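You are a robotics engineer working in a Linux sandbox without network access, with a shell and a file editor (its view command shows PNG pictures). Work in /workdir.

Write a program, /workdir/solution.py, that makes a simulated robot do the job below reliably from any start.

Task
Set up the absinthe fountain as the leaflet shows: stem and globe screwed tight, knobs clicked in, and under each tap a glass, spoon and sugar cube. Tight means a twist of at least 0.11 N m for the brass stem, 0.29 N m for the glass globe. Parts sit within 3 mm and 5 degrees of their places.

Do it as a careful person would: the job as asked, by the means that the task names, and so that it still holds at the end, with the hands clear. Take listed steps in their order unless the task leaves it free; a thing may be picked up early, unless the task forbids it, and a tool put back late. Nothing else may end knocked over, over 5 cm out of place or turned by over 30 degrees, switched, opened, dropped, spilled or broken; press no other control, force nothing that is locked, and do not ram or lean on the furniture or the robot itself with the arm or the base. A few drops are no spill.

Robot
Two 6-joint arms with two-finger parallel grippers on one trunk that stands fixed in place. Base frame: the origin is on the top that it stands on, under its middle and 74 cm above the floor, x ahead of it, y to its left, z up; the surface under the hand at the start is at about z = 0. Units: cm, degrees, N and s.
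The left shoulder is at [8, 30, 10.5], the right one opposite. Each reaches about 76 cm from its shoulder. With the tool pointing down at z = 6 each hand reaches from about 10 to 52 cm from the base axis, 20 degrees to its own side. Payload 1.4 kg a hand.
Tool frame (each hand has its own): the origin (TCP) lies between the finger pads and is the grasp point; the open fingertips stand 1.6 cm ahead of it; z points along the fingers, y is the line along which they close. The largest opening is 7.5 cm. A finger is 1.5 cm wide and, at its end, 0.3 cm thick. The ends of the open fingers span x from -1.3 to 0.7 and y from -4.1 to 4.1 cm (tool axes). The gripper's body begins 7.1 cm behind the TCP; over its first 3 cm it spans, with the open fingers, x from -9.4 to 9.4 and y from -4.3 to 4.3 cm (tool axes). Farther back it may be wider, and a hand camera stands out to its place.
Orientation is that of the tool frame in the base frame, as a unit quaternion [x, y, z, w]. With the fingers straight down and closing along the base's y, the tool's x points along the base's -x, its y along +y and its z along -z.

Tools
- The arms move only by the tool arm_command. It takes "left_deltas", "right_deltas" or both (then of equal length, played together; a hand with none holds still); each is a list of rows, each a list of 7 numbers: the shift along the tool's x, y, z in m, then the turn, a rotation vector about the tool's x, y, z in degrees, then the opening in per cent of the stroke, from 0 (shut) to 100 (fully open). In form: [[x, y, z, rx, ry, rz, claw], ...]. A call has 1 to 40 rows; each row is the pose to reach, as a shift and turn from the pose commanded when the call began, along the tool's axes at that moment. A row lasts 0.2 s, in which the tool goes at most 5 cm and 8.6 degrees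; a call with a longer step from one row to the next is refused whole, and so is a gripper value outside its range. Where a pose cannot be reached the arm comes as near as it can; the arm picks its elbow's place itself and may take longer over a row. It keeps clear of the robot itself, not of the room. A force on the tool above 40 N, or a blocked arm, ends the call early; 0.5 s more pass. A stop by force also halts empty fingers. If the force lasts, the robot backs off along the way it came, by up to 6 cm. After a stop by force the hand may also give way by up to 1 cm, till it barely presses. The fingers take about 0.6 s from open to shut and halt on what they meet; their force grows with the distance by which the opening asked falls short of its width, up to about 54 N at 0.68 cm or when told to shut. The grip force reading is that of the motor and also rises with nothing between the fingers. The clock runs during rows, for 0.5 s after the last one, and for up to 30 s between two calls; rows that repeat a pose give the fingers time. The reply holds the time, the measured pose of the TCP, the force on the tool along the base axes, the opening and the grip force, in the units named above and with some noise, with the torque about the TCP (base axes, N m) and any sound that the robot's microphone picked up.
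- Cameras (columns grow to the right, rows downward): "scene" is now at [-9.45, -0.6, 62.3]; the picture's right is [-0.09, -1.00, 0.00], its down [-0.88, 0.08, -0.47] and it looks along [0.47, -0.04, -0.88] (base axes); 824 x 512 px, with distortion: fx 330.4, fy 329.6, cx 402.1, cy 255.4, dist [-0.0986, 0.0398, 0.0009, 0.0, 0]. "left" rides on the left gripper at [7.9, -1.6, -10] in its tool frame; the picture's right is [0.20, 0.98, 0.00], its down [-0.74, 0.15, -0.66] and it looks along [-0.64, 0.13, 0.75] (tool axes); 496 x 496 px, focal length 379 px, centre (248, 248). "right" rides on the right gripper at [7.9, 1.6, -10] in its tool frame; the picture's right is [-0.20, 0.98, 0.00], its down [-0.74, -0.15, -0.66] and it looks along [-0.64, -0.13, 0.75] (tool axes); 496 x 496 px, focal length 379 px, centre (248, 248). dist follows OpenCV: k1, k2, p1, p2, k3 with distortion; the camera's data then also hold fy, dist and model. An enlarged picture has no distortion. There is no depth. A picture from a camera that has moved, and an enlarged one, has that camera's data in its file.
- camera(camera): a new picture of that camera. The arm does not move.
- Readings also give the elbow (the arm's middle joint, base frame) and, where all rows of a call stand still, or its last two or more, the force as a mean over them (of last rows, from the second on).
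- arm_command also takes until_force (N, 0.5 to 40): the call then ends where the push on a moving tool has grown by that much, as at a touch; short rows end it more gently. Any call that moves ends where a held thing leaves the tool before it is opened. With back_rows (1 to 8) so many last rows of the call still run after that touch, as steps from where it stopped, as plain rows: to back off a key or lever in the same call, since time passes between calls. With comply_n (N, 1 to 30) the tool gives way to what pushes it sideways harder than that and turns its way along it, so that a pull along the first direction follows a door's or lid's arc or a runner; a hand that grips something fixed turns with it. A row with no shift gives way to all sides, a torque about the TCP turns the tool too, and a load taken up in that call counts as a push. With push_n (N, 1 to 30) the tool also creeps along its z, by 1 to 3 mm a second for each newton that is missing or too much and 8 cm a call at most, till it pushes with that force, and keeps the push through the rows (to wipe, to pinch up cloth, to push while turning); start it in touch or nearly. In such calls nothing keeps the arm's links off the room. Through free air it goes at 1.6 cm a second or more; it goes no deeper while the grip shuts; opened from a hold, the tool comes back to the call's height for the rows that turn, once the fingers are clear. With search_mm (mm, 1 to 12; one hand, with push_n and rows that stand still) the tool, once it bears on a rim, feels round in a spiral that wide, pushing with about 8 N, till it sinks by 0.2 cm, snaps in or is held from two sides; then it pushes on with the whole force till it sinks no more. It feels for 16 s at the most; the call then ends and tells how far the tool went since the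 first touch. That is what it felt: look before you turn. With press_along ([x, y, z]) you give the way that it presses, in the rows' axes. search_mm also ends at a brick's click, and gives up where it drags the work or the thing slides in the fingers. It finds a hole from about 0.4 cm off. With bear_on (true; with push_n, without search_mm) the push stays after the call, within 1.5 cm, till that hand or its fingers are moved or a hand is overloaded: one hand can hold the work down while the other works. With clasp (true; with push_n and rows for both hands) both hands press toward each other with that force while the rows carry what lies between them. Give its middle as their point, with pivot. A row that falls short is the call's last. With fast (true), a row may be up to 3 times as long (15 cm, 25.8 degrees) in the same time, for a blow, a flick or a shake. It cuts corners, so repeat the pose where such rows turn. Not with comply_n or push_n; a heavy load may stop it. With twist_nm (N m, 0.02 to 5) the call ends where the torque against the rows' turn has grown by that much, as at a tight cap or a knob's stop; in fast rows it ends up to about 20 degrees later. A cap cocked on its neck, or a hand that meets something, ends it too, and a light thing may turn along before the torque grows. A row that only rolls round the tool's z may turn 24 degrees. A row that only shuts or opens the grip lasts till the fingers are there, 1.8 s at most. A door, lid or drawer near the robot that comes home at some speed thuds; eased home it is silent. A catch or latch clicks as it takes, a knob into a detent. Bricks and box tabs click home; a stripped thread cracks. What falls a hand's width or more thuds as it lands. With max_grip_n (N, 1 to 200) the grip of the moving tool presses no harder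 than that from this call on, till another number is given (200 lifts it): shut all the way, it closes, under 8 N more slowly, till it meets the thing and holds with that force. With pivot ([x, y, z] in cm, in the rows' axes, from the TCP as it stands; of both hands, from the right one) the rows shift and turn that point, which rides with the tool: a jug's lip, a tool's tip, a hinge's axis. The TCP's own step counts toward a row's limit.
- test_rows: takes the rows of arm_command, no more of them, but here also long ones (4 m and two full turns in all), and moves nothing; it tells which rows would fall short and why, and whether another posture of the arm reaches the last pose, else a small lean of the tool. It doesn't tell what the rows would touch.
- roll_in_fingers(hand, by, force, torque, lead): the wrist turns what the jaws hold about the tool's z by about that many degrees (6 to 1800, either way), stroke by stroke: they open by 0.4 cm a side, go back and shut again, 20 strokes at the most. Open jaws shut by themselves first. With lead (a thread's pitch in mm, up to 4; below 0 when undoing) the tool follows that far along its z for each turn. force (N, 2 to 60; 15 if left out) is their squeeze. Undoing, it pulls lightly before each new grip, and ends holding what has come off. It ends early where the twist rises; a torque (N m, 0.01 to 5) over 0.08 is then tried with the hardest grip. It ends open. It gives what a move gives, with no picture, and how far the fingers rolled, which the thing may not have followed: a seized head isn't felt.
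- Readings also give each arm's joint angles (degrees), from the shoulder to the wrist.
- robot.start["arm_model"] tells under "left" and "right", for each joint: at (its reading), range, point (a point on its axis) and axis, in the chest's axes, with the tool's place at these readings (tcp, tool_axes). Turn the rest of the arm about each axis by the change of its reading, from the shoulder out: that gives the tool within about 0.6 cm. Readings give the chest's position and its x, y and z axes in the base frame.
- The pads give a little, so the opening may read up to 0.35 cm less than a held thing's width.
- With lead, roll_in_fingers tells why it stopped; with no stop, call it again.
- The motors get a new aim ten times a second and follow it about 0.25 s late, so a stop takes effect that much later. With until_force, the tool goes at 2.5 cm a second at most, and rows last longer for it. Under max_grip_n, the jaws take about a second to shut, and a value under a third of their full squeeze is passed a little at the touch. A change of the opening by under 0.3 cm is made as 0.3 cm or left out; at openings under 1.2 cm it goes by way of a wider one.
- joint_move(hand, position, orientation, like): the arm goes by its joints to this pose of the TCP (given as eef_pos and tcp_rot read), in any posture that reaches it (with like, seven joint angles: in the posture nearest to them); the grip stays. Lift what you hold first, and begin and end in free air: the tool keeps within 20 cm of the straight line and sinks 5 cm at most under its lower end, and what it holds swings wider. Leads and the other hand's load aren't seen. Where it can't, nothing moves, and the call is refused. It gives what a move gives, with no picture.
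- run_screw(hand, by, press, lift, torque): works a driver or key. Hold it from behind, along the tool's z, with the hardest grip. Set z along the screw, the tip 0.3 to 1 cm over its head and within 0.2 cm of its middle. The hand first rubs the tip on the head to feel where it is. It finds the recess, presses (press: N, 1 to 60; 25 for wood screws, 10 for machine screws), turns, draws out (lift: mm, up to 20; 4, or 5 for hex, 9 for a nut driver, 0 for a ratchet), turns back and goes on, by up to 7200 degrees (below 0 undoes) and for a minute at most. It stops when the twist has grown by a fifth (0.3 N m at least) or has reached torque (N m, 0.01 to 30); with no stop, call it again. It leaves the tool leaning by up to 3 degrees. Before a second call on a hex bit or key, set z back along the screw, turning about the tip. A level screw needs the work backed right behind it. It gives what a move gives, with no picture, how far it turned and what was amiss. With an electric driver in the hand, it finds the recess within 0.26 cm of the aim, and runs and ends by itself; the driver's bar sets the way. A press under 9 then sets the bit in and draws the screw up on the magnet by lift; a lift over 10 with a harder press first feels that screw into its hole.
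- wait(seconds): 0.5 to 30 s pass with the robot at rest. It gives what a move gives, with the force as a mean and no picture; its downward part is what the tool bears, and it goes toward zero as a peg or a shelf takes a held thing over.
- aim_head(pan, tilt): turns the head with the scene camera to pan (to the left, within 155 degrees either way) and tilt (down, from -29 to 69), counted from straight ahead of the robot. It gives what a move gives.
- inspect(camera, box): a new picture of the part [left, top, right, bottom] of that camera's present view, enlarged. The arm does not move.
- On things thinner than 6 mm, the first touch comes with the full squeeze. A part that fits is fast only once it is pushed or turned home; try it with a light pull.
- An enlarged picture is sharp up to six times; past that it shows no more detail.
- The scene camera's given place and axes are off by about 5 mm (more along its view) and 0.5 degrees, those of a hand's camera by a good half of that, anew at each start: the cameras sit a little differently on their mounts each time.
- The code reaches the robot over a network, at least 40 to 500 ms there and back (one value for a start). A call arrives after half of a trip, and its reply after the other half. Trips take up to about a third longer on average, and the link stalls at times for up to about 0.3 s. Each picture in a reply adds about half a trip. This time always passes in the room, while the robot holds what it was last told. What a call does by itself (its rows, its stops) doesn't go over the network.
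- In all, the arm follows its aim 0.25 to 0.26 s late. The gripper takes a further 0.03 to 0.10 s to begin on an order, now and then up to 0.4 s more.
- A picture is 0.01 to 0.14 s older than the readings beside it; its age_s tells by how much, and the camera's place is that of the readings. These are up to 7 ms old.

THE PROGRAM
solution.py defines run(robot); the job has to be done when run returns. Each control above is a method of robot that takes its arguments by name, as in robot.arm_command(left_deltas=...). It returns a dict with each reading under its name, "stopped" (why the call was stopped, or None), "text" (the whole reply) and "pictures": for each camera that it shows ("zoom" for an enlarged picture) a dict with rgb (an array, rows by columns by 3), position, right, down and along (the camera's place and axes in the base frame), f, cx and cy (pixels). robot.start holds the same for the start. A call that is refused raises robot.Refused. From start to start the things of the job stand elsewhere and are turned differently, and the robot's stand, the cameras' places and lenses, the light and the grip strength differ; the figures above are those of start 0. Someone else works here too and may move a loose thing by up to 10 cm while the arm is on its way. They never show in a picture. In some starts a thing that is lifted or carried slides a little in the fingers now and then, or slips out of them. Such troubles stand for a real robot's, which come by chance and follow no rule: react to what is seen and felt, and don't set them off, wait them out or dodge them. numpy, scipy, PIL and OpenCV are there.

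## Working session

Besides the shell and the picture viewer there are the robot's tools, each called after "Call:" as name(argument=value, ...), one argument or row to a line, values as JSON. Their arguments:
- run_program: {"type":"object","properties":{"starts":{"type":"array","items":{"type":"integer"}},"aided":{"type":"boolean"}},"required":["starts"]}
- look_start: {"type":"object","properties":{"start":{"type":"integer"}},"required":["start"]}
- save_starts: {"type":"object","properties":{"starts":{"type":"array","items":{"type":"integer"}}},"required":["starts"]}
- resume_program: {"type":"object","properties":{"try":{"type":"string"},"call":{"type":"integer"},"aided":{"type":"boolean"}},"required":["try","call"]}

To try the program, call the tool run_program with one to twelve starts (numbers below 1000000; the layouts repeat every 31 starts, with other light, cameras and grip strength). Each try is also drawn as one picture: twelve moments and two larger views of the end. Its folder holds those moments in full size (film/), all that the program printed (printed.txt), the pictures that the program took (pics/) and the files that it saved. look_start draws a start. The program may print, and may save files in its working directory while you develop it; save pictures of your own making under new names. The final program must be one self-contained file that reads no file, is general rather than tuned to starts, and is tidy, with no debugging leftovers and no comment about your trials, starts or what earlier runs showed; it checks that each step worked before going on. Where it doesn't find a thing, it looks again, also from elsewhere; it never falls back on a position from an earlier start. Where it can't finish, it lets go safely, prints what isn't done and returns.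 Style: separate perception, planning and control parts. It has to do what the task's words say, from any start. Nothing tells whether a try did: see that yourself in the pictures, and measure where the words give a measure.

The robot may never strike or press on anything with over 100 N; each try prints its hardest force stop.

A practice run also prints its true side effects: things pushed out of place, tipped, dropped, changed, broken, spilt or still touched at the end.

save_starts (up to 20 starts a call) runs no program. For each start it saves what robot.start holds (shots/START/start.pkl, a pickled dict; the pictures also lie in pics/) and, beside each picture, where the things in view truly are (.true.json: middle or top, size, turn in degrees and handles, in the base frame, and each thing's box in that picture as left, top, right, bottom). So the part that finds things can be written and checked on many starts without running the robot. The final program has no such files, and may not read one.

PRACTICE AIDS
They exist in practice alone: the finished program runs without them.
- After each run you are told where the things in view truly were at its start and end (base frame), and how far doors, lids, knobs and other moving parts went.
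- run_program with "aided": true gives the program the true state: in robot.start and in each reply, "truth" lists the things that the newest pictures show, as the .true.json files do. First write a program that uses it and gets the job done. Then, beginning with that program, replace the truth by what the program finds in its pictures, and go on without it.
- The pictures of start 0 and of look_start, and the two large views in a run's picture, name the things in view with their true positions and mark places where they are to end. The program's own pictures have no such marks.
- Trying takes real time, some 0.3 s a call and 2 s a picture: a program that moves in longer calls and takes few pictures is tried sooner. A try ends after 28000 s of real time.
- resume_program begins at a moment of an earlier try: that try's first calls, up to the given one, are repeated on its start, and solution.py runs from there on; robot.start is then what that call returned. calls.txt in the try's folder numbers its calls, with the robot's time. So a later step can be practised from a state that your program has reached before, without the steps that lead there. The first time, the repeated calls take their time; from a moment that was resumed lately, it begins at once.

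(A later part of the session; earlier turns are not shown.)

```bash
cd /workdir && cat src/10_geometry.py src/20_shapes.py
```

```text
# ------------------------------------------------------------------------------------------------
# Geometry
# ------------------------------------------------------------------------------------------------

UP = np.array([0.0, 0.0, 1.0])


def spin(axis, degrees):
    """4x4 turn about coordinate axis 0, 1 or 2; an array of angles gives an array of turns."""
    angle = np.radians(degrees)
    i, j = (axis + 1) % 3, (axis + 2) % 3
    T = np.zeros(np.shape(angle) + (4, 4))
    T[..., axis, axis] = T[..., 3, 3] = 1
    T[..., i, i] = T[..., j, j] = np.cos(angle)
    T[..., j, i] = np.sin(angle)
    T[..., i, j] = -np.sin(angle)
    return T


def rot_x(degrees):
    return spin(0, degrees)


def rot_y(degrees):
    return spin(1, degrees)


def rot_z(degrees):
    return spin(2, degrees)


def shift(x, y, z):
    T = np.zeros(np.broadcast(x, y, z).shape + (4, 4)) + np.eye(4)
    T[..., 0, 3], T[..., 1, 3], T[..., 2, 3] = x, y, z
    return T


def pose_of(rotation, position):
    T = np.eye(4)
    T[:3, :3], T[:3, 3] = rotation, position
    return T


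def inverse(T):
    return np.linalg.inv(T)


def apply(T, points):
    """Carries points by one pose or by a stack of poses."""
    points = np.asarray(points, float)
    if T.ndim == 2:
        return points @ T[:3, :3].T + T[:3, 3]
    return points @ np.swapaxes(T[..., :3, :3], -1, -2) + T[..., None, :3, 3]


def from_twist(twist):
    """Pose from a shift and a rotation vector in radians."""
    return pose_of(cv2.Rodrigues(np.array(twist[3:], float))[0], twist[:3])


def to_twist(T):
    return np.concatenate([T[:3, 3], Rotation.from_matrix(T[:3, :3]).as_rotvec()])


def gap(A, B):
    """Distance and angle between two poses."""
    cosine = (np.sum(A[:3, :3] * B[:3, :3]) - 1) / 2
    return norm(A[:3, 3] - B[:3, 3]), math.degrees(math.acos(min(1.0, max(-1.0, cosine))))


def norm(v):
    return np.linalg.norm(v, axis=-1)


def unit(v):
    v = np.asarray(v, float)
    return v / np.maximum(norm(v), 1e-12)[..., None]


def wrap(degrees, period=360):
    return (degrees + period / 2) % period - period / 2


def heading(v):
    return math.degrees(math.atan2(v[1], v[0]))


def lean(T):
    """Angle between a pose's z axis and the vertical."""
    return math.degrees(math.acos(min(1.0, max(-1.0, T[2, 2]))))


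def straight(A, B, step=2.0, turn=6.0):
    """Poses along the straight way from A (left out) to B."""
    twist = to_twist(inverse(A) @ B)
    count = int(max(norm(twist[:3]) / step, math.degrees(norm(twist[3:])) / turn)) + 1
    return [A @ from_twist(twist * i / count) for i in range(1, count + 1)]


# ------------------------------------------------------------------------------------------------
# Shapes
# ------------------------------------------------------------------------------------------------

# How the inside of an outline differs from what lies round it, as weights on log(R, G, B).
# Without weights it may be lighter or darker.
TINTS = {
    "none": (0.0, 0.0, 0.0),
    "brass": (0.45, 0.45, -0.9),
    "green": (-0.75, 0.85, -0.1),
    "white": (0.0, 0.35, 0.65),
    "sugar": (0.0, 0.0, 0.0),
    "steel": (-0.7, 0.1, 0.9),
    "clear": (-0.8, 0.0, 0.8),
    "dark": (-0.6, -0.4, -0.1),
    "wood": (0.7, 0.4, -0.4),
}
TINT_INDEX = {name: i for i, name in enumerate(TINTS)}
TINT_TABLE = np.array(list(TINTS.values()))
COMPASS = unit([way for way in itertools.product((-1, 0, 1), repeat=3) if any(way)])


class Convex:
    """A convex solid, kept as half spaces."""

    def __init__(self, points, clear=False):
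        hull, self.clear = ConvexHull(points), clear
        self.corners = hull.points[hull.vertices]
        self.planes = np.unique(hull.equations.round(4), axis=0)
        bevels = np.column_stack([COMPASS, -(self.corners @ COMPASS.T).max(0)])
        self.bevelled = np.vstack([self.planes, bevels]).T
        self.centre = (self.corners.min(0) + self.corners.max(0)) / 2
        self.radius = norm(self.corners - self.centre).max()

    def hides(self, points, eye):
        """Which of the points lie behind this solid as seen from the eye."""
        rays = eye - points
        along = np.clip(((self.centre - points) * rays).sum(1) / (rays * rays).sum(1), 0, 1)
        hidden = norm(points + along[:, None] * rays - self.centre) < self.radius
        if hidden.any():
            height = points[hidden] @ self.planes[:, :3].T + self.planes[:, 3] + 0.03
            rate = rays[hidden] @ self.planes[:, :3].T
            rate[np.abs(rate) < 1e-9] = 1e-9
            enter = np.where(rate < 0, -height / rate, 0).max(1)
            leave = np.where(rate > 0, -height / rate, 1).min(1)
            hidden[hidden] = np.maximum(enter, 0) < np.minimum(leave, 1)
        return hidden


def box_corners(x, y, z):
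    return np.array(list(itertools.product(x, y, z)), float)


def rod(a, b, radius, far_radius=None, sides=10):
    """Corners of a many-sided rod from a to b."""
    a, b = np.array(a, float), np.array(b, float)
    axis = unit(b - a)
    u = unit(np.cross(axis, [1, 0, 0] if abs(axis[0]) < 0.9 else [0, 1, 0]))
    angle = np.arange(sides) * 2 * np.pi / sides
    ring = np.outer(np.cos(angle), u) + np.outer(np.sin(angle), np.cross(axis, u))
    return np.vstack([a + radius * ring, b + (radius if far_radius is None else far_radius) * ring])


class Shape:
    """A rigid shape: its edges, its turned surfaces and the convex solids that fill it."""

    def __init__(self, spacing=0.12):
        self.spacing = spacing
        self.edges = np.zeros((0, 14))   # point, tangent, two face normals, tint, kind
        self.lathes = []
        self.solids = []

    def _add_edges(self, points, tangent, first, second, tint, kind):
        columns = [np.broadcast_to(c, points.shape) for c in (points, tangent, first, second)]
        tail = np.broadcast_to([TINT_INDEX[tint], kind], (len(points), 2))
        self.edges = np.vstack([self.edges, np.hstack(columns + [tail])])

    def _add_line(self, a, b, first, second, tint, kind):
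        count = round(norm(b - a) / self.spacing)
        if count:
            share = (np.arange(count)[:, None] + 0.5) / count
            self._add_edges(a + share * (b - a), unit(b - a), first, second, tint, kind)

    def solid(self, points, clear=False):
        self.solids.append(Convex(points, clear))
        return self

    def lathe(self, profile, tint, at=np.eye(4), filled=True, ends=True):
        """A turned surface. The (radius, height) profile runs upward along the outside."""
        profile = np.array(profile, float)
        self.lathes.append((profile, at, TINT_INDEX[tint]))
        steps = unit(np.diff(profile, axis=0))
        normals = np.column_stack([steps[:, 1], -steps[:, 0]])
        for i in range(1, len(profile) - 1) if ends else ():
            (radius, height), before, after = profile[i], normals[i - 1], normals[i]
            convex = before[0] * after[1] - before[1] * after[0] > 0
            sharp = before @ after < math.cos(math.radians(50))
            angle = np.linspace(0, 2 * np.pi, max(12, int(6.3 * radius / self.spacing)), False)
            out = np.column_stack([np.cos(angle), np.sin(angle), 0 * angle])
            turned = [v @ at[:3, :3].T for v in (np.cross(UP, out), before[0] * out + before[1] * UP,
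                                                 after[0] * out + after[1] * UP)]
            if convex or sharp:
                self._add_edges(apply(at, radius * out + height * UP), *turned, tint,
                                convex + 2 * sharp)
        for (r0, z0), (r1, z1) in zip(profile, profile[1:]) if filled else ():
            if z1 > z0 + 0.05:
                self.solid(apply(at, rod([0, 0, z0], [0, 0, z1], max(r0, 0.01), max(r1, 0.01), 12)), tint == "clear")
        return self

    def plate(self, outline, low, high, tint):
        """A flat piece with a counter-clockwise outline, or a slot with a clockwise one."""
        ring = np.column_stack([outline, np.zeros(len(outline))])
        sides = np.cross(unit(np.roll(ring, -1, 0) - ring), UP)
        for a, b, side, before in zip(ring, np.roll(ring, -1, 0), sides, np.roll(sides, 1, 0)):
            self._add_line(a + high * UP, b + high * UP, side, UP, tint, 3)
            self._add_line(a + low * UP, b + low * UP, side, -UP, tint, 3)
            self._add_line(a + low * UP, a + high * UP, side, before, tint, 3)
        return self

    def block(self, points, tint):
        """The convex body round the points."""
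        hull = ConvexHull(points)
        for i, (corners, others) in enumerate(zip(hull.simplices, hull.neighbors)):
            for k, j in enumerate(others):
                first, second = hull.equations[i, :3], hull.equations[j, :3]
                if j > i and first @ second < 0.9999:
                    a, b = hull.points[np.delete(corners, k)]
                    self._add_line(a, b, first, second, tint, 1 + 2 * (first @ second < 0.6))
        return self.solid(points)

    def loft(self, sections, tint):
        """A body through counter-clockwise cross sections, given from its root to its free end."""
        sections = np.array(sections, float)
        for low, high in zip(sections, sections[1:]):
            across = np.roll(low + high, -1, 0) - (low + high)
            sides = unit(np.cross(across, high - low + np.roll(high - low, -1, 0)))
            for a, b, side, before in zip(low, high, sides, np.roll(sides, 1, 0)):
                self._add_line(a, b, side, before, tint, 1)
            self.solid(np.vstack([low, high]))
        for a, b, side in zip(high, np.roll(high, -1, 0), sides):
            self._add_line(a, b, side, UP, tint, 1)
        return self

    def corners(self):
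        return np.vstack([solid.corners for solid in self.solids])

    def bounds(self):
        return np.array([self.corners.min(0), self.corners.max(0)])

    def skin(self):
        """Points spread thinly through the shape."""
        points = np.vstack([self.corners] + [(s.corners[:, None] * k + s.corners * (1 - k)).reshape(-1, 3)
                                             for s in self.solids for k in (0.25, 0.5)])
        cell = max(0.8, min(self.bounds[1] - self.bounds[0]) / 4)
        return points[np.unique(np.round(points / cell), axis=0, return_index=True)[1]]

    def distance(self, points):
        """From points to the shape; never more than the true distance, and below zero inside."""
        return np.min([(points @ s.bevelled[:3] + s.bevelled[3]).max(-1) for s in self.solids], 0)

    def outline(self, eye):
        """Edges as seen from the eye: points, tangents, outward ways, tints, and which are rims."""
        e = self.edges
        sight = eye - e[:, :3]
        first, second = (sight * e[:, 6:9]).sum(1) > 0, (sight * e[:, 9:12]).sum(1) > 0
        rim = (first != second) & (e[:, 13] % 2 == 1)
        keep = rim | (first & second & (e[:, 13] >= 2))
        e = e[keep]
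        rows = [np.column_stack([e[:, :6], e[:, 6:9] + e[:, 9:12], e[:, 12], rim[keep]])]
        for profile, at, tint in self.lathes:
            x, y, z = apply(inverse(at), eye)
            for a, b in zip(profile, profile[1:]):
                count = round(norm(b - a) / self.spacing)
                nr, nz = unit([b[1] - a[1], a[0] - b[0]])
                if not count or nr < 0.05:
                    continue
                cosine = (a[0] - nz / nr * (z - a[1])) / max(math.hypot(x, y), 1e-6)
                for side in (1, -1) if abs(cosine) < 1 else ():
                    angle = math.atan2(y, x) + side * math.acos(cosine)
                    plane = np.array([[math.cos(angle), math.sin(angle), 0], UP]) @ at[:3, :3].T
                    row = np.empty((count, 11))
                    share = (np.arange(count)[:, None] + 0.5) / count
                    row[:, :3] = (a + share * (b - a)) @ plane + at[:3, 3]
                    row[:, 3:] = [*(unit(b - a) @ plane), *(np.array([nr, nz]) @ plane), tint, 1]
                    rows.append(row)
        return np.vstack(rows)


def mirrored(half):
    """Counter-clockwise outline from its right half, given from the bottom up."""
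    return half + [(-x, y) for x, y in reversed(half)]


def rounded_box(x, y, z, radius):
    inner = box_corners(*[(a + radius, b - radius) for a, b in (x, y, z)])
    return (inner[:, None] + radius * COMPASS).reshape(-1, 3)


SLAB_TOP, BOSS_TOP, STUD_TOP = 2.12, 4.0, 5.1  # heights on the base
RING_X = 9.8                                   # rings, from the base's middle
STEM_COLLAR, STEM_TOP = 12.25, 16.3
HUB_HEIGHT, SOCKET_X, SOCKET_TOP = 3.0, 7.5, 2.4
KNOB_PIN, KNOB_HEIGHT = 1.4, 3.6
GLASS_HEIGHT, GLOBE_HEIGHT, LID_PLUG = 10.05, 11.2, 0.7
SPOON_THICKNESS, CUBE_SIZE = 0.2, 1.6
REST_HEIGHT, DISH_FLOOR = 1.6, 0.4


def base_shape():
    top = SLAB_TOP
    shape = Shape(0.2).block(rounded_box((-14, 14), (-5.75, 5.75), (0.3, top), 0.2), "white")
    shape.lathe([(0, top), (3.58, top), (3.58, 2.4), (1.82, 3.18), (1.6, BOSS_TOP), (0, BOSS_TOP)], "brass")
    shape.lathe([(0.35, BOSS_TOP), (0.35, STUD_TOP), (0, STUD_TOP)], "brass")
    for x in (-RING_X, RING_X):
        shape.lathe([(2.9, top), (3.2, top), (3.2, 2.5), (2.9, 2.5), (2.9, top), (3.2, top)], "brass",
                    shift(x, 0, 0), filled=False)
    return shape


def stem_shape():
    return Shape().lathe([(0, 0), (1.58, 0), (1.49, 1.35), (0.89, 2.25), (1.22, 5.1), (1.21, 9.5),
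                          (0.88, 11.05), (1.47, 11.77), (1.47, STEM_COLLAR), (0.58, STEM_COLLAR),
                          (0.58, 15.1), (0.36, 15.25), (0.36, STEM_TOP), (0, STEM_TOP)], "brass")


def crossarm_shape():
    shape = Shape().lathe([(0, 0), (1.64, 0), (1.64, HUB_HEIGHT), (0.61, HUB_HEIGHT), (0.61, 2.5)], "brass")
    for turn in (rot_z(0), rot_z(180)):
        shape.lathe([(0, 0.2), (0.55, 0.2), (0.99, 0.6), (0.99, SOCKET_TOP), (0.46, SOCKET_TOP),
                     (0.46, 2)], "brass", turn @ shift(SOCKET_X, 0, 0))
        tube = turn @ shift(0, 0, 1.2) @ rot_y(90)
        shape.lathe([(0.48, 1.6), (0.48, SOCKET_X - 1)], "brass", tube, ends=False)
        shape.lathe([(0.28, SOCKET_X + 1), (0.28, 9.5)], "brass", tube, ends=False)
        shape.lathe([(0, 0.25), (0.28, 0.25), (0.28, 0.9)], "brass", turn @ shift(RING_X, 0, 0))
    return shape


def knob_shape():
    shape = Shape(0.06)
    shape.lathe([(0, 0), (0.28, 0), (0.38, 0.17), (0.38, KNOB_PIN), (0.78, KNOB_PIN), (0.78, 1.8),
                 (0.7, 1.8)], "brass")
    return shape.lathe([(0.7, 1.8), (0.87, 2.15), (0.86, 3.3), (0.65, 3.55), (0, KNOB_HEIGHT)], "green")


def glass_shape():
    return Shape().lathe([(0, 0), (2.48, 0), (2.48, 0.3), (0.76, 0.92), (0.72, 2.5), (1.18, 3.3),
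                          (1.87, 4.1), (2.1, 5.5), (2.5, 7.8), (2.9, GLASS_HEIGHT),
                          (0, GLASS_HEIGHT)], "green")


def globe_shape():
    shape = Shape().lathe([(0, 0), (2.1, 0), (1.84, 1.6), (1.5, 1.6)], "brass")
    shape.lathe([(1.84, 1.6), (3.1, 2.2), (3.9, 2.9), (4.34, 3.6), (4.77, 5.4), (4.71, 6.3), (4.16, 7.9),
                 (3.53, 8.53), (2.75, 9.07), (2.54, 9.35), (2.54, 9.7)], "clear")
    return shape.lathe([(2.5, 9.7), (2.66, 9.7), (2.66, GLOBE_HEIGHT), (0, GLOBE_HEIGHT)], "brass")


def lid_shape():
    return Shape(0.1).lathe([(0, 0), (2.22, 0), (2.22, LID_PLUG), (2.8, LID_PLUG), (2.8, 1.0),
                             (1.7, 1.7), (0.5, 2.1), (0.78, 2.55), (0.75, 3.5), (0.54, 3.8), (0, 3.8)],
                            "brass")


def spoon_shape():
    """The origin is under the middle of the slots; the tip points along y."""
    handle = [(0.3, -8.92), (0.54, -8.6), (0.4, -4.0)]
    blade = [(0.4, -4.0), (1.7, -3.1), (1.78, -2.7), (1.52, 2.4), (1.35, 2.8), (0.15, 4.17)]
    shape = Shape(0.1).plate(mirrored(handle + blade[1:]), 0, SPOON_THICKNESS, "steel")
    for x, y in itertools.product((-0.9, 0, 0.9), (-1.8, -0.1, 1.6)):
        slot = [(x - 0.13, y - 0.6), (x - 0.13, y + 0.6), (x + 0.13, y + 0.6), (x + 0.13, y - 0.6)]
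        shape.plate(slot, SPOON_THICKNESS - 0.01, SPOON_THICKNESS, "none")
    for half in (handle, blade):
        shape.solid([(x, y, z) for x, y in mirrored(half) for z in (0, SPOON_THICKNESS)])
    return shape


def cube_shape():
    return Shape(0.08).block(box_corners((-0.78, 0.78), (-0.78, 0.78), (0.02, 1.58)), "sugar")


def rest_shape():
    shape = Shape(0.15).block(box_corners((-3.4, 3.4), (-0.5, 0.5), (0, 0.8)), "wood")
    for x in (-3.9, 3.9):
        shape.block(box_corners((x - 0.5, x + 0.5), (-4.8, 4.8), (0, REST_HEIGHT)), "wood")
    return shape


def dish_shape():
    half = [(4.3, -3.35), (4.75, -3.2), (4.95, -2.7), (4.95, 2.7), (4.75, 3.2), (4.3, 3.35)]
    shape = Shape(0.15).plate(mirrored(half), 0.1, 0.7, "dark")
    shape.solid([(x, y, z) for x, y in mirrored(half) for z in (0.1, DISH_FLOOR)])
    for side in (1, -1):
        shape.solid(box_corners((-4.3, 4.3), (2.9 * side, 3.35 * side), (0.1, 0.7)))
        shape.solid(box_corners((4.5 * side, 4.95 * side), (-2.7, 2.7), (0.1, 0.7)))
    return shape


def leaflet_shape():
    """The board faces toward -x; the origin is under the middle of its lower edge."""
    shape = Shape(0.5).block([(x, y, z) for x, z in ((0, 0.2), (0.2, 0.1), (12.4, 26.5), (12.6, 26.4))
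                              for y in (-21, 21)], "white")
    return shape.solid([(x, y, z) for x, z in ((1, 0), (19.3, 0), (13, 26)) for y in (-20.8, 20.8)])


def pick_block_shape():
    """Only its top stands out from the table."""
    shape = Shape(0.25).plate(mirrored([(10, -2.25), (10, 2.25)]), 2.5, 2.6, "wood")
    return shape.solid(box_corners((-10, 10), (-2.25, 2.25), (2.5, 2.6)))


SHAPES = {"base": base_shape(), "stem": stem_shape(), "crossarm": crossarm_shape(),
          "knob": knob_shape(), "glass": glass_shape(), "globe": globe_shape(), "lid": lid_shape(),
          "spoon": spoon_shape(), "cube": cube_shape(), "rest": rest_shape(), "dish": dish_shape(),
          "block": Shape(0.15).block(box_corners((-5, 5), (-1.8, 1.8), (0, 2)), "wood"),
          "stand": Shape(0.3).block(box_corners((-13.5, 13.5), (-3.5, 3.5), (0, 3.2)), "dark"),
          "leaflet": leaflet_shape(), "pick block": pick_block_shape()}

# What is kept clear of round things that are larger than their outlines.
BULK = {"pick block": Shape().solid(box_corners((-10.3, 10.3), (-2.5, 2.5), (0, 2.6)))
        .solid(box_corners((-9, 9), (-1.2, 1.2), (2.6, 13.2)))}

PARTS = {"stem": 1, "glass": 2, "spoon": 2, "cube": 2, "crossarm": 1, "knob": 2, "globe": 1, "lid": 1}

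# The turns about its axis that leave each thing looking the same; round things go by ten degrees.
TURNS = {kind: rot_z(np.arange(0, 360, {"stem": 10, "glass": 10, "knob": 10, "globe": 10, "lid": 10, "cube": 90,
                                        "spoon": 360, "leaflet": 360}.get(kind, 180))) for kind in SHAPES}


def resting_poses(shape, leans):
    """Poses in which a shape lies on the table, on the faces of its hull nearest to these leans."""
    planes, poses = ConvexHull(shape.corners).equations, []
    for degrees in leans:
        down = -rot_y(degrees)[2, :3]
        down = planes[(planes[:, :3] @ down).argmax(), :3]
        pose = rot_y(math.degrees(math.atan2(math.hypot(*down[:2]), -down[2])))
        middle = apply(pose, shape.bounds.mean(0))
        poses.append(shift(-middle[0], -middle[1], -apply(pose, shape.corners)[:, 2].min()) @ pose)
    return poses


# How each thing may lie on the table; the first way is the usual one.
RESTS = {kind: [np.eye(4)] for kind in SHAPES} | {kind: resting_poses(SHAPES[kind], leans) for kind, leans in {
    "stem": (90, 0), "knob": (90,), "glass": (0, 90), "globe": (0, 60, 85, 120)}.items()}
RESTS["spoon"].insert(0, shift(0, 0, REST_HEIGHT))

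# The heights at which things lie on other things.
FLOORS = {"base": SLAB_TOP, "dish": DISH_FLOOR}

# Cross sections of a finger in the tool frame: z, the two limits of x, and the two limits of y
# counted from the gripping face.
FINGER = np.array([[-6.5, 0.78, -9.4, 0.6, 2.7], [-5, 0.78, -6.7, 0.42, 2.3], [-3, 0.79, -4.41, 0.19, 1.47],
                   [-1.5, 0.8, -3.08, 0.1, 0.8], [0, 0.76, -1.72, 0.01, 0.53], [1, 0.76, -0.85, 0, 0.34],
                   [1.6, 0.7, -0.35, 0.01, 0.28]])
OPENING = 7.5


@functools.cache
def fingers_shape(width):
    shape = Shape(0.1)
    for side in (1, -1):
        shape.loft([[(x, side * (width / 2 + y), z) for x, y in ((a, c), (a, d), (b, d), (b, c))][::side]
                    for z, a, b, c, d in FINGER[1:]], "dark")
    return shape


@functools.cache
def finger_balls(width):
    """Balls (x, y, z, radius) that fill both fingers."""
    balls = []
    for z in (1.45, 1.0, 0.5, -0.1, -0.9, -1.8, -2.9, -4.1, -5.2, -6.3):
        front, back, inner, outer = (np.interp(z, FINGER[:, 0], FINGER[:, i]) for i in range(1, 5))
        radius = (outer - inner) / 2
        for x in np.linspace(front - radius, back + radius, int((front - back) / (3.2 * radius)) + 1):
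            balls += [(x, side * (width / 2 + inner + radius), z, radius) for side in (1, -1)]
    return np.array(balls)


def hand_balls(side):
    """Balls that fill the gripper's body, its motor and its camera."""
    body = [(x, y, -7.8, 1.8) for x in (-8.2, -5.6, -3, -0.4) for y in (-4, -1.4, 1.4, 4)]
    motor = [(-4.4, 0, z, 3.6) for z in (-11.5, -14.5, -17.5, -20)] + [(-8.3, 0, -10.2, 2)]
    stalk = [(x, -0.15 * side * (x + 2), -12.3, 1.1) for x in (0.5, 2.8, 5.1)]
    return np.array(body + motor + stalk + [(8.7, -1.75 * side, -11.3, 2.5)])


PALM = Shape().solid(box_corners((-9.4, 0.9), (-5, 5), (-9, -6.2))).solid(rod((-4.4, 0, -9), (-4.4, 0, -20), 3.2))


def lens_mount_shape(side):
    shape = Shape().solid(rod((-1.6, 0, -12.5), (7, -1.5 * side, -12), 0.7))
    return shape.solid(rod((8.7, -1.75 * side, -13.2), (8.7, -1.75 * side, -9.8), 2))


# The links of an arm as rods in their own frames: link, one end, the other end, radius.
LINKS = [(1, (0, 0, 0), (0, 0, 26.4), 4.1), (2, (-6, 0, 3), (-6, 0, 24.5), 3.9),
         (2, (0, -1.7, 0), (0, 1.7, 0), 4.4), (2, (-6, -1.7, 1.5), (-6, 1.7, 1.5), 4.2),
         (3, (0, 0, 0), (0, 0, 7.4), 4.3), (3, (-4.5, 0, 6.6), (-8, 0, 7), 4.1)]
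# The robot keeps its hands out of this space round an arm's foot.
GUARD = Shape().solid(rounded_box((-7, 5), (-11.2, 11.2), (-13, -3.5), 1)).solid(rod((0, 0, -5), (0, 0, 5), 6, sides=16))
PEDESTAL = Shape().solid(rod((0, 0, -10.5), (0, 0, 4), 5.5))
```

```bash
cd /workdir && cat src/30_vision.py
```

```text
# ------------------------------------------------------------------------------------------------
# Perception: fitting outlines to pictures
# ------------------------------------------------------------------------------------------------

def scatter(spread, at=np.eye(4)):
    """Covariance of a pose from spreads (cm, then degrees) along and about the axes of `at`."""
    spread = np.repeat(spread, 3) if len(spread) == 2 else np.array(spread, float)
    R = at[:3, :3]
    carry = np.block([[R, np.cross(at[:3, 3], R.T).T], [0 * R, R]])
    carry = carry * np.maximum(spread * np.repeat([1, np.pi / 180], 3), 1e-5)
    return carry @ carry.T


class Frame:
    """A pose relative to a parent frame. With a spread (cm and degrees) a fit may change it."""

    def __init__(self, pose=np.eye(4), spread=None, parent=None):
        self.parent = parent
        self.reset(pose, spread)

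    def reset(self, pose=None, spread=None):
        self.pose = self.expected = self.pose if pose is None else pose
        self.posterior = self.covariance = scatter(spread) if np.ndim(spread) == 1 else spread

    @property
    def world(self):
        return self.pose if self.parent is None else self.parent.world @ self.pose

    def rides_on(self, frame):
        return self is frame or (self.parent is not None and self.parent.rides_on(frame))

    def chain(self):
        """The frames that a fit may change, from this one up."""
        above = self.parent.chain() if self.parent else []
        return above if self.covariance is None else [self] + above


class Thing:
    """A shape at a frame."""

    def __init__(self, kind, frame, shape=None):
        self.kind, self.frame, self.shape = kind, frame, shape or SHAPES[kind]

    @property
    def pose(self):
        return self.frame.world

    @property
    def position(self):
        return self.frame.world[:3, 3]

    @property
    def middle(self):
        return apply(self.pose, self.shape.bounds.mean(0))

    def corners(self):
        return apply(self.pose, self.shape.corners)

    def holds(self, point):
        return self.shape.distance(apply(inverse(self.pose), point[None]))[0] < 0.3


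def level_scatter(thing, spread):
    """Covariance of a thing's pose from spreads along and about the room's axes through its middle."""
    return scatter(spread, inverse(thing.pose) @ shift(*thing.middle))


def stand(thing, pose, slide, turn):
    """Says that a thing rests at about this pose: it may be off sideways and about the vertical."""
    thing.frame.parent = None
    thing.frame.reset(pose)
    thing.frame.reset(spread=level_scatter(thing, (slide, slide, 0.02, 0.15, 0.15, turn)))


def askew(thing):
    """Covariance of the pose of a thing that may have fallen and lie aslant on something."""
    return level_scatter(thing, (0.4, 0.4, 0.45, 4, 4, 3))


def camera_pose(picture):
    axes = np.column_stack([picture["right"], picture["down"], picture["along"]])
    u, _, v = np.linalg.svd(axes)
    return pose_of(u @ v, picture["position"])


class View:
    """A picture without distortion, taken from a camera frame."""

    def __init__(self, picture, frame, blockers=()):
        self.frame, self.blockers = frame, list(blockers)
        self.rgb = np.ascontiguousarray(picture["rgb"])
        self.f, self.centre = float(picture["f"]), np.array([picture["cx"], picture["cy"]], float)
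        self.size = np.array(self.rgb.shape[1::-1])
        self._blurred, self._slopes = {}, {}

    def blurred(self, sigma):
        if sigma not in self._blurred:
            self._blurred[sigma] = cv2.GaussianBlur(self.rgb.astype(np.float32), (0, 0), sigma)
        return self._blurred[sigma]

    def detach(self):
        """Leaves the view where it is when its camera moves on."""
        self.frame = Frame(self.frame.world, (0.08, 0.15))
        self.blockers = [Thing(thing.kind, Frame(thing.pose), thing.shape) for thing in self.blockers]
        return self

    def project(self, points):
        """Pixels and depths of points."""
        local = apply(inverse(self.frame.world), points)
        depth = local[..., 2]
        return self.f * local[..., :2] / np.maximum(depth, 1e-3)[..., None] + self.centre, depth

    def pixel_rates(self, points):
        """How the pixels of points change as the points move: one 2x3 matrix a point."""
        pixels, depth = self.project(points)
        axes = self.frame.world[:3, :3].T
        rates = self.f * axes[:2] - (pixels - self.centre)[:, :, None] * axes[2]
        return rates / np.maximum(depth, 1e-3)[:, None, None]

    def inside(self, pixels, margin=0):
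        return ((pixels > margin) & (pixels < self.size - margin)).all(-1)

    def on_level(self, pixels, height):
        """Where the rays through pixels meet a level plane."""
        T = self.frame.world
        flat = (np.asarray(pixels, float) - self.centre) / self.f
        rays = np.concatenate([flat, np.ones(flat.shape[:-1] + (1,))], -1) @ T[:3, :3].T
        return T[:3, 3] + rays * (height - T[2, 3]) / np.minimum(rays[..., 2:], -1e-3)

    def sample(self, image, pixels):
        spots = (pixels - 0.5).astype(np.float32)
        return cv2.remap(image, spots[..., 0], spots[..., 1], cv2.INTER_LINEAR,
                         borderMode=cv2.BORDER_REPLICATE)

    def slopes(self, tint, sigma):
        """Gradient of a tint across the picture, squashed to lengths under one."""
        if (tint, sigma) not in self._slopes:
            weights = TINT_TABLE[tint] if TINT_TABLE[tint].any() else np.full(3, 0.33)
            level = np.log(self.blurred(1.0) + 20) @ weights.astype(np.float32)
            slope = np.dstack([cv2.Sobel(level, cv2.CV_32F, *d, scale=1 / 8) for d in ((1, 0), (0, 1))])
            length = np.sqrt((slope * slope).sum(2, keepdims=True))
            slope *= length / (length * length + 0.022 ** 2)
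            slope = cv2.GaussianBlur(slope, (0, 0), sigma) * (0.6 + 0.45 * sigma)
            self._slopes[tint, sigma] = slope / np.maximum(1, norm(slope))[..., None]
        return self._slopes[tint, sigma]

    def edge_strength(self, pixels, normals, tints, sigma):
        """How well the picture shows edges with these outward normals at these pixels."""
        strength = np.zeros(pixels.shape[:-1], np.float32)
        for tint in np.unique(tints):
            chosen = tints == tint
            slope = self.sample(self.slopes(tint, sigma), pixels[:, chosen])
            across = -(slope * normals[..., chosen, :]).sum(-1)
            lengthwise = np.abs(slope[..., 0] * normals[..., chosen, 1]
                                - slope[..., 1] * normals[..., chosen, 0])
            across = across if TINT_TABLE[tint].any() else 0.5 * np.abs(across)
            strength[:, chosen] = np.maximum(across - 0.7 * lengthwise, 0)
        return strength * self.inside(pixels)


def hidden_by(things, points, eye, through_glass=False):
    hidden = np.zeros(len(points), bool)
    for thing in things:
        back = inverse(thing.pose)
        local, local_eye = apply(back, points), apply(back, eye)
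        for solid in thing.shape.solids:
            if not (through_glass and solid.clear):
                hidden |= solid.hides(local, local_eye)
    return hidden


class Trace:
    """The visible outline of one thing in one view, and the picture's edges near it."""

    def __init__(self, view, thing, others, limit=260):
        self.view, self.thing = view, thing
        T, eye = thing.pose, view.frame.world[:3, 3]
        rows = thing.shape.outline(apply(inverse(T), eye))
        pixels, depth = view.project(apply(T, rows[:, :3]))
        whole = max(len(rows), 1)
        rows = rows[view.inside(pixels, 3) & (depth > 2)]
        in_view, probed = len(rows), np.clip(len(rows), 1, 2 * limit)
        rows = rows[np.linspace(0, in_view - 1, min(in_view, probed)).astype(int)]
        rows = rows[~hidden_by([thing], apply(T, rows[:, :3]), eye, True)]
        bare = max(len(rows), 1)
        blockers = [t for t in others if t is not thing] + view.blockers
        rows = rows[~hidden_by(blockers, apply(T, rows[:, :3]), eye)]
        self.visible = in_view / whole * len(rows) / bare
        length = in_view * thing.shape.spacing * len(rows) / probed
        self.usable = len(rows) >= 12 and length > 4.5   # a shorter scrap would fit any edge
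        rows = rows[np.linspace(0, len(rows) - 1, min(len(rows), limit)).astype(int)]
        self.local, self.rim = rows[:, :3], rows[:, 10] > 0
        self.tints = np.where(self.rim, rows[:, 9], 0).astype(int)
        rates = view.pixel_rates(self.points())
        tangent = unit(np.einsum("nij,nj->ni", rates, rows[:, 3:6] @ T[:3, :3].T))
        outward = np.einsum("nij,nj->ni", rates, rows[:, 6:9] @ T[:3, :3].T)
        self.normals = tangent[:, ::-1] * [1, -1]
        self.normals *= np.where((self.normals * outward).sum(1) < 0, -1, 1)[:, None]
        self.scale = view.f / max(norm(self.points().mean(0) - eye), 1) if len(rows) else 1
        self.noise = math.hypot(0.55, 0.018 * self.scale)
        self.support = 0.0

    def __len__(self):
        return len(self.local)

    def points(self):
        return apply(self.thing.pose, self.local)

    def find_edges(self, reach):
        """Notes the four best edges along each normal, within so many pixels."""
        step = max(1.0, reach / 24)
        offsets = np.arange(-math.ceil(reach / step) - 3, math.ceil(reach / step) + 4) * step
        self.anchors = self.view.project(self.points())[0]
        line = self.anchors[:, None] + offsets[:, None] * self.normals[:, None]
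        image = self.view.blurred(0.7 if step < 1.5 else 1.5)
        side = (self.normals[:, ::-1] * [1, -1])[:, None] * step
        colours = sum(self.view.sample(image, line + k * side) for k in (-2.5, -1, 1, 2.5)) / 4
        change = (colours[:, :-2] - colours[:, 2:]) / (cv2.blur(colours, (9, 1))[:, 1:-1] + 20)
        light = change.mean(2, keepdims=True)
        strength = np.sqrt((0.55 * light[..., 0]) ** 2 + ((change - light) ** 2).sum(2))
        tinted = (change * TINT_TABLE[self.tints][:, None]).sum(2)
        strength = strength + 0.8 * np.maximum(tinted, 0)
        a, b, c = strength[:, :-2], strength[:, 1:-1], strength[:, 2:]
        fitting = np.clip(0.45 + 1.6 * tinted[:, 1:-1] / (b + 1e-6), 0.15, 1)
        quality = ((b > a) & (b >= c)) * b * b / (b * b + 0.06 ** 2) * fitting
        quality *= self.view.inside(line[:, 2:-2], 1) * np.sqrt(b / (b.max(1, keepdims=True) + 1e-6))
        where = offsets[2:-2] + step * 0.5 * (a - c) / np.minimum(a - 2 * b + c, -1e-6)
        best = np.argsort(-quality, axis=1)[:, :4]
        self.offsets = np.take_along_axis(where, best, 1)
        self.quality = np.take_along_axis(quality, best, 1)

    def misses(self, width):
        """Distance from each outline point to its edge, and the trust in that edge."""
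        moved = ((self.view.project(self.points())[0] - self.anchors) * self.normals).sum(1)
        miss = self.offsets - moved[:, None]
        likely = self.quality * np.exp(-0.5 * (miss / width) ** 2)
        total = likely.sum(1)
        return (likely * miss).sum(1) / (total + 1e-9), total / (total + 0.12)


class Fit:
    """Moves the free frames of views and things until the outlines lie on the pictures' edges.

    The pairs of view and thing are taken in turn, each searched for only as far as the earlier
    ones leave it uncertain. A pair whose outline the picture does not bear out is left out.
    """

    def __init__(self, pairs, others=(), least_support=0.45):
        self.others = list({id(t): t for t in list(others) + [t for _, t in pairs]}.values())
        frames = [f for view, thing in pairs for f in view.frame.chain() + thing.frame.chain()]
        self.frames = list({id(f): f for f in frames}.values())
        self.prior = np.zeros((6 * len(self.frames),) * 2)
        for i, frame in enumerate(self.frames):
            self.prior[6 * i:6 * i + 6, 6 * i:6 * i + 6] = np.linalg.inv(frame.covariance)
        self.covariance = np.linalg.inv(self.prior)
        self.traces = []
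        self.random = np.random.default_rng(0)
        for view, thing in pairs:
            self._take_up(view, thing, least_support)
        self.traces = [Trace(t.view, t.thing, self.others) for t in self.traces]
        self.traces = [t for t in self.traces if t.usable]
        for trace in self.traces:
            trace.find_edges(4 * trace.noise + 2)
        self._settle(self.traces, (1.6, 1.3, 1.1, 1.1))
        for i, frame in enumerate(self.frames):
            frame.posterior = self.covariance[6 * i:6 * i + 6, 6 * i:6 * i + 6]

    def support(self, thing, view=None):
        """The best share of a thing's outline that a picture bore out."""
        return max([t.support for t in self.traces if t.thing is thing and view in (None, t.view)],
                   default=0.0)

    def _rates(self, trace):
        """How the outline's pixels change with each free frame."""
        points = trace.points()
        pixel = trace.view.pixel_rates(points)
        rates = np.zeros((len(points), 2, 6 * len(self.frames)))
        for sign, owner in ((1, trace.thing.frame), (-1, trace.view.frame)):
            for frame in owner.chain():
                T, i = frame.world, 6 * self.frames.index(frame)
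                rates[:, :, i:i + 3] += sign * pixel @ T[:3, :3]
                rates[:, :, i + 3:i + 6] += sign * np.cross((points - T[:3, 3])[:, None], pixel) @ T[:3, :3]
        return rates

    def _move(self, step):
        for i, frame in enumerate(self.frames):
            frame.pose = frame.pose @ from_twist(step[6 * i:6 * i + 6])

    def _search(self, trace):
        """Tries many poses within the present uncertainty and moves to the best one."""
        pick = np.linspace(0, len(trace) - 1, min(len(trace), 110)).astype(int)
        root = np.linalg.cholesky(self.covariance + 1e-12 * np.eye(len(self.covariance)))
        rates = self._rates(trace)[pick] @ root / math.sqrt(len(pick))
        _, sizes, ways = np.linalg.svd(rates.reshape(-1, len(root)), full_matrices=False)
        used = sizes > 0.8
        if not used.any() or sizes[0] < 1.5 * trace.noise:
            return
        sizes, ways = sizes[used], ways[used]
        moves = (rates @ ways.T * math.sqrt(len(pick))).reshape(-1, len(sizes)).T
        pixels = trace.view.project(trace.points()[pick])[0]
        best, width = np.zeros((1, len(sizes))), np.full(len(sizes), 1.25)
        sigmas = [s for s in (12, 6, 3, 1.5) if s < max(sizes[0] / 2, 2)]
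        for sigma in sigmas + sigmas[-1:]:
            count = 1500 if len(best) == 1 and sizes[0] > 6 else 600
            trials = best[np.arange(count) % len(best)]
            trials[len(best):] += width * self.random.normal(size=trials[len(best):].shape)
            spots = pixels + (trials @ moves).reshape(count, -1, 2)
            score = trace.view.edge_strength(spots, trace.normals[pick], trace.tints[pick], sigma)
            score = score.mean(1) - 0.006 * (trials * trials).sum(1)
            best, width = trials[np.argsort(-score)[:12]], np.minimum(0.8 * sigma / sizes, 0.6)
        self._move(root @ ways.T @ best[0])

    def _settle(self, traces, widths):
        """Least-squares steps with edges trusted within these multiples of their noise."""
        for width in widths:
            matrix = self.prior.copy()
            drift = [to_twist(inverse(f.expected) @ f.pose) for f in self.frames]
            pull = -self.prior @ np.concatenate(drift or [[]])
            for trace in traces:
                miss, trust = trace.misses(trace.noise * (width if trace is traces[-1] else min(width, 2)))
                trace.support = float(trust[trace.rim].mean()) if trace.rim.any() else 0.0
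                rates = (self._rates(trace) * trace.normals[:, :, None]).sum(1)
                weight = trust * min(1, 40 / len(trace)) / trace.noise ** 2
                # Light and blur may swell or shrink a silhouette, so its size counts for little.
                swell = weight * trace.rim / math.sqrt(weight @ trace.rim + (0.8 * trace.noise) ** -2)
                weighted = weight * rates.T - np.outer(swell @ rates, swell)
                matrix += weighted @ rates
                pull += weighted @ miss
            self.covariance = np.linalg.inv(matrix)
            self._move(self.covariance @ pull)

    def _take_up(self, view, thing, least_support):
        before, covariance = [f.pose for f in self.frames], self.covariance
        trace = Trace(view, thing, self.others)
        if trace.usable:
            self._search(trace)
        for widths in ((5, 3.5, 2.5, 2), (2.5, 1.8, 1.4, 1.2, 1.2)):
            trace = Trace(view, thing, self.others)
            if not trace.usable:
                break
            trace.find_edges(2.5 * widths[0] * trace.noise)
            self._settle(self.traces + [trace], widths)
        if trace.usable and trace.support >= least_support:
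            self.traces.append(trace)
        else:
            self.covariance = covariance
            for frame, pose in zip(self.frames, before):
                frame.pose = pose


def agreement(views, thing, others):
    """The share of a thing's visible outline that the views bear out, and how much of it is visible."""
    borne = seen = 0.0
    for view in views:
        trace = Trace(view, thing, others)
        if trace.usable and trace.rim.any():
            trace.find_edges(4 * trace.noise + 2)
            borne += trace.visible * trace.misses(1.2 * trace.noise)[1][trace.rim].mean()
            seen += trace.visible
    return borne / max(seen, 1e-6), seen


def revise(views, thing, others, spread):
    """Tries whether a thing has strayed by about this spread, or by three times as much.

    The farther off a pose is, the better the views must bear it out. Returns the agreement in the end.
    """
    frame = thing.frame
    start, kept = frame.pose, (frame.pose, frame.covariance)
    borne, seen = agreement(views, thing, others)
    merit = borne
    for factor, good_enough in ((1, 0.85), (3, 0.55)):
        if borne < good_enough:
            frame.reset(start)
            for scale in (factor, 0.5):
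                frame.reset(spread=spread * scale ** 2)
                Fit([(view, thing) for view in views], others)
            better, shown = agreement(views, thing, others)
            move = to_twist(inverse(start) @ frame.pose)
            doubt = min(0.04 + 0.04 * math.sqrt(move @ np.linalg.solve(spread, move)), max(merit - 0.24, 0.1))
            sunk = thing.corners()[:, 2].min() < -0.35
            if better - doubt > merit and better > 0.48 and shown > 0.8 * seen and not sunk:
                merit, borne, seen, kept = better - doubt, better, shown, (frame.pose, frame.posterior)
    frame.reset(*kept)
    return borne, seen
```

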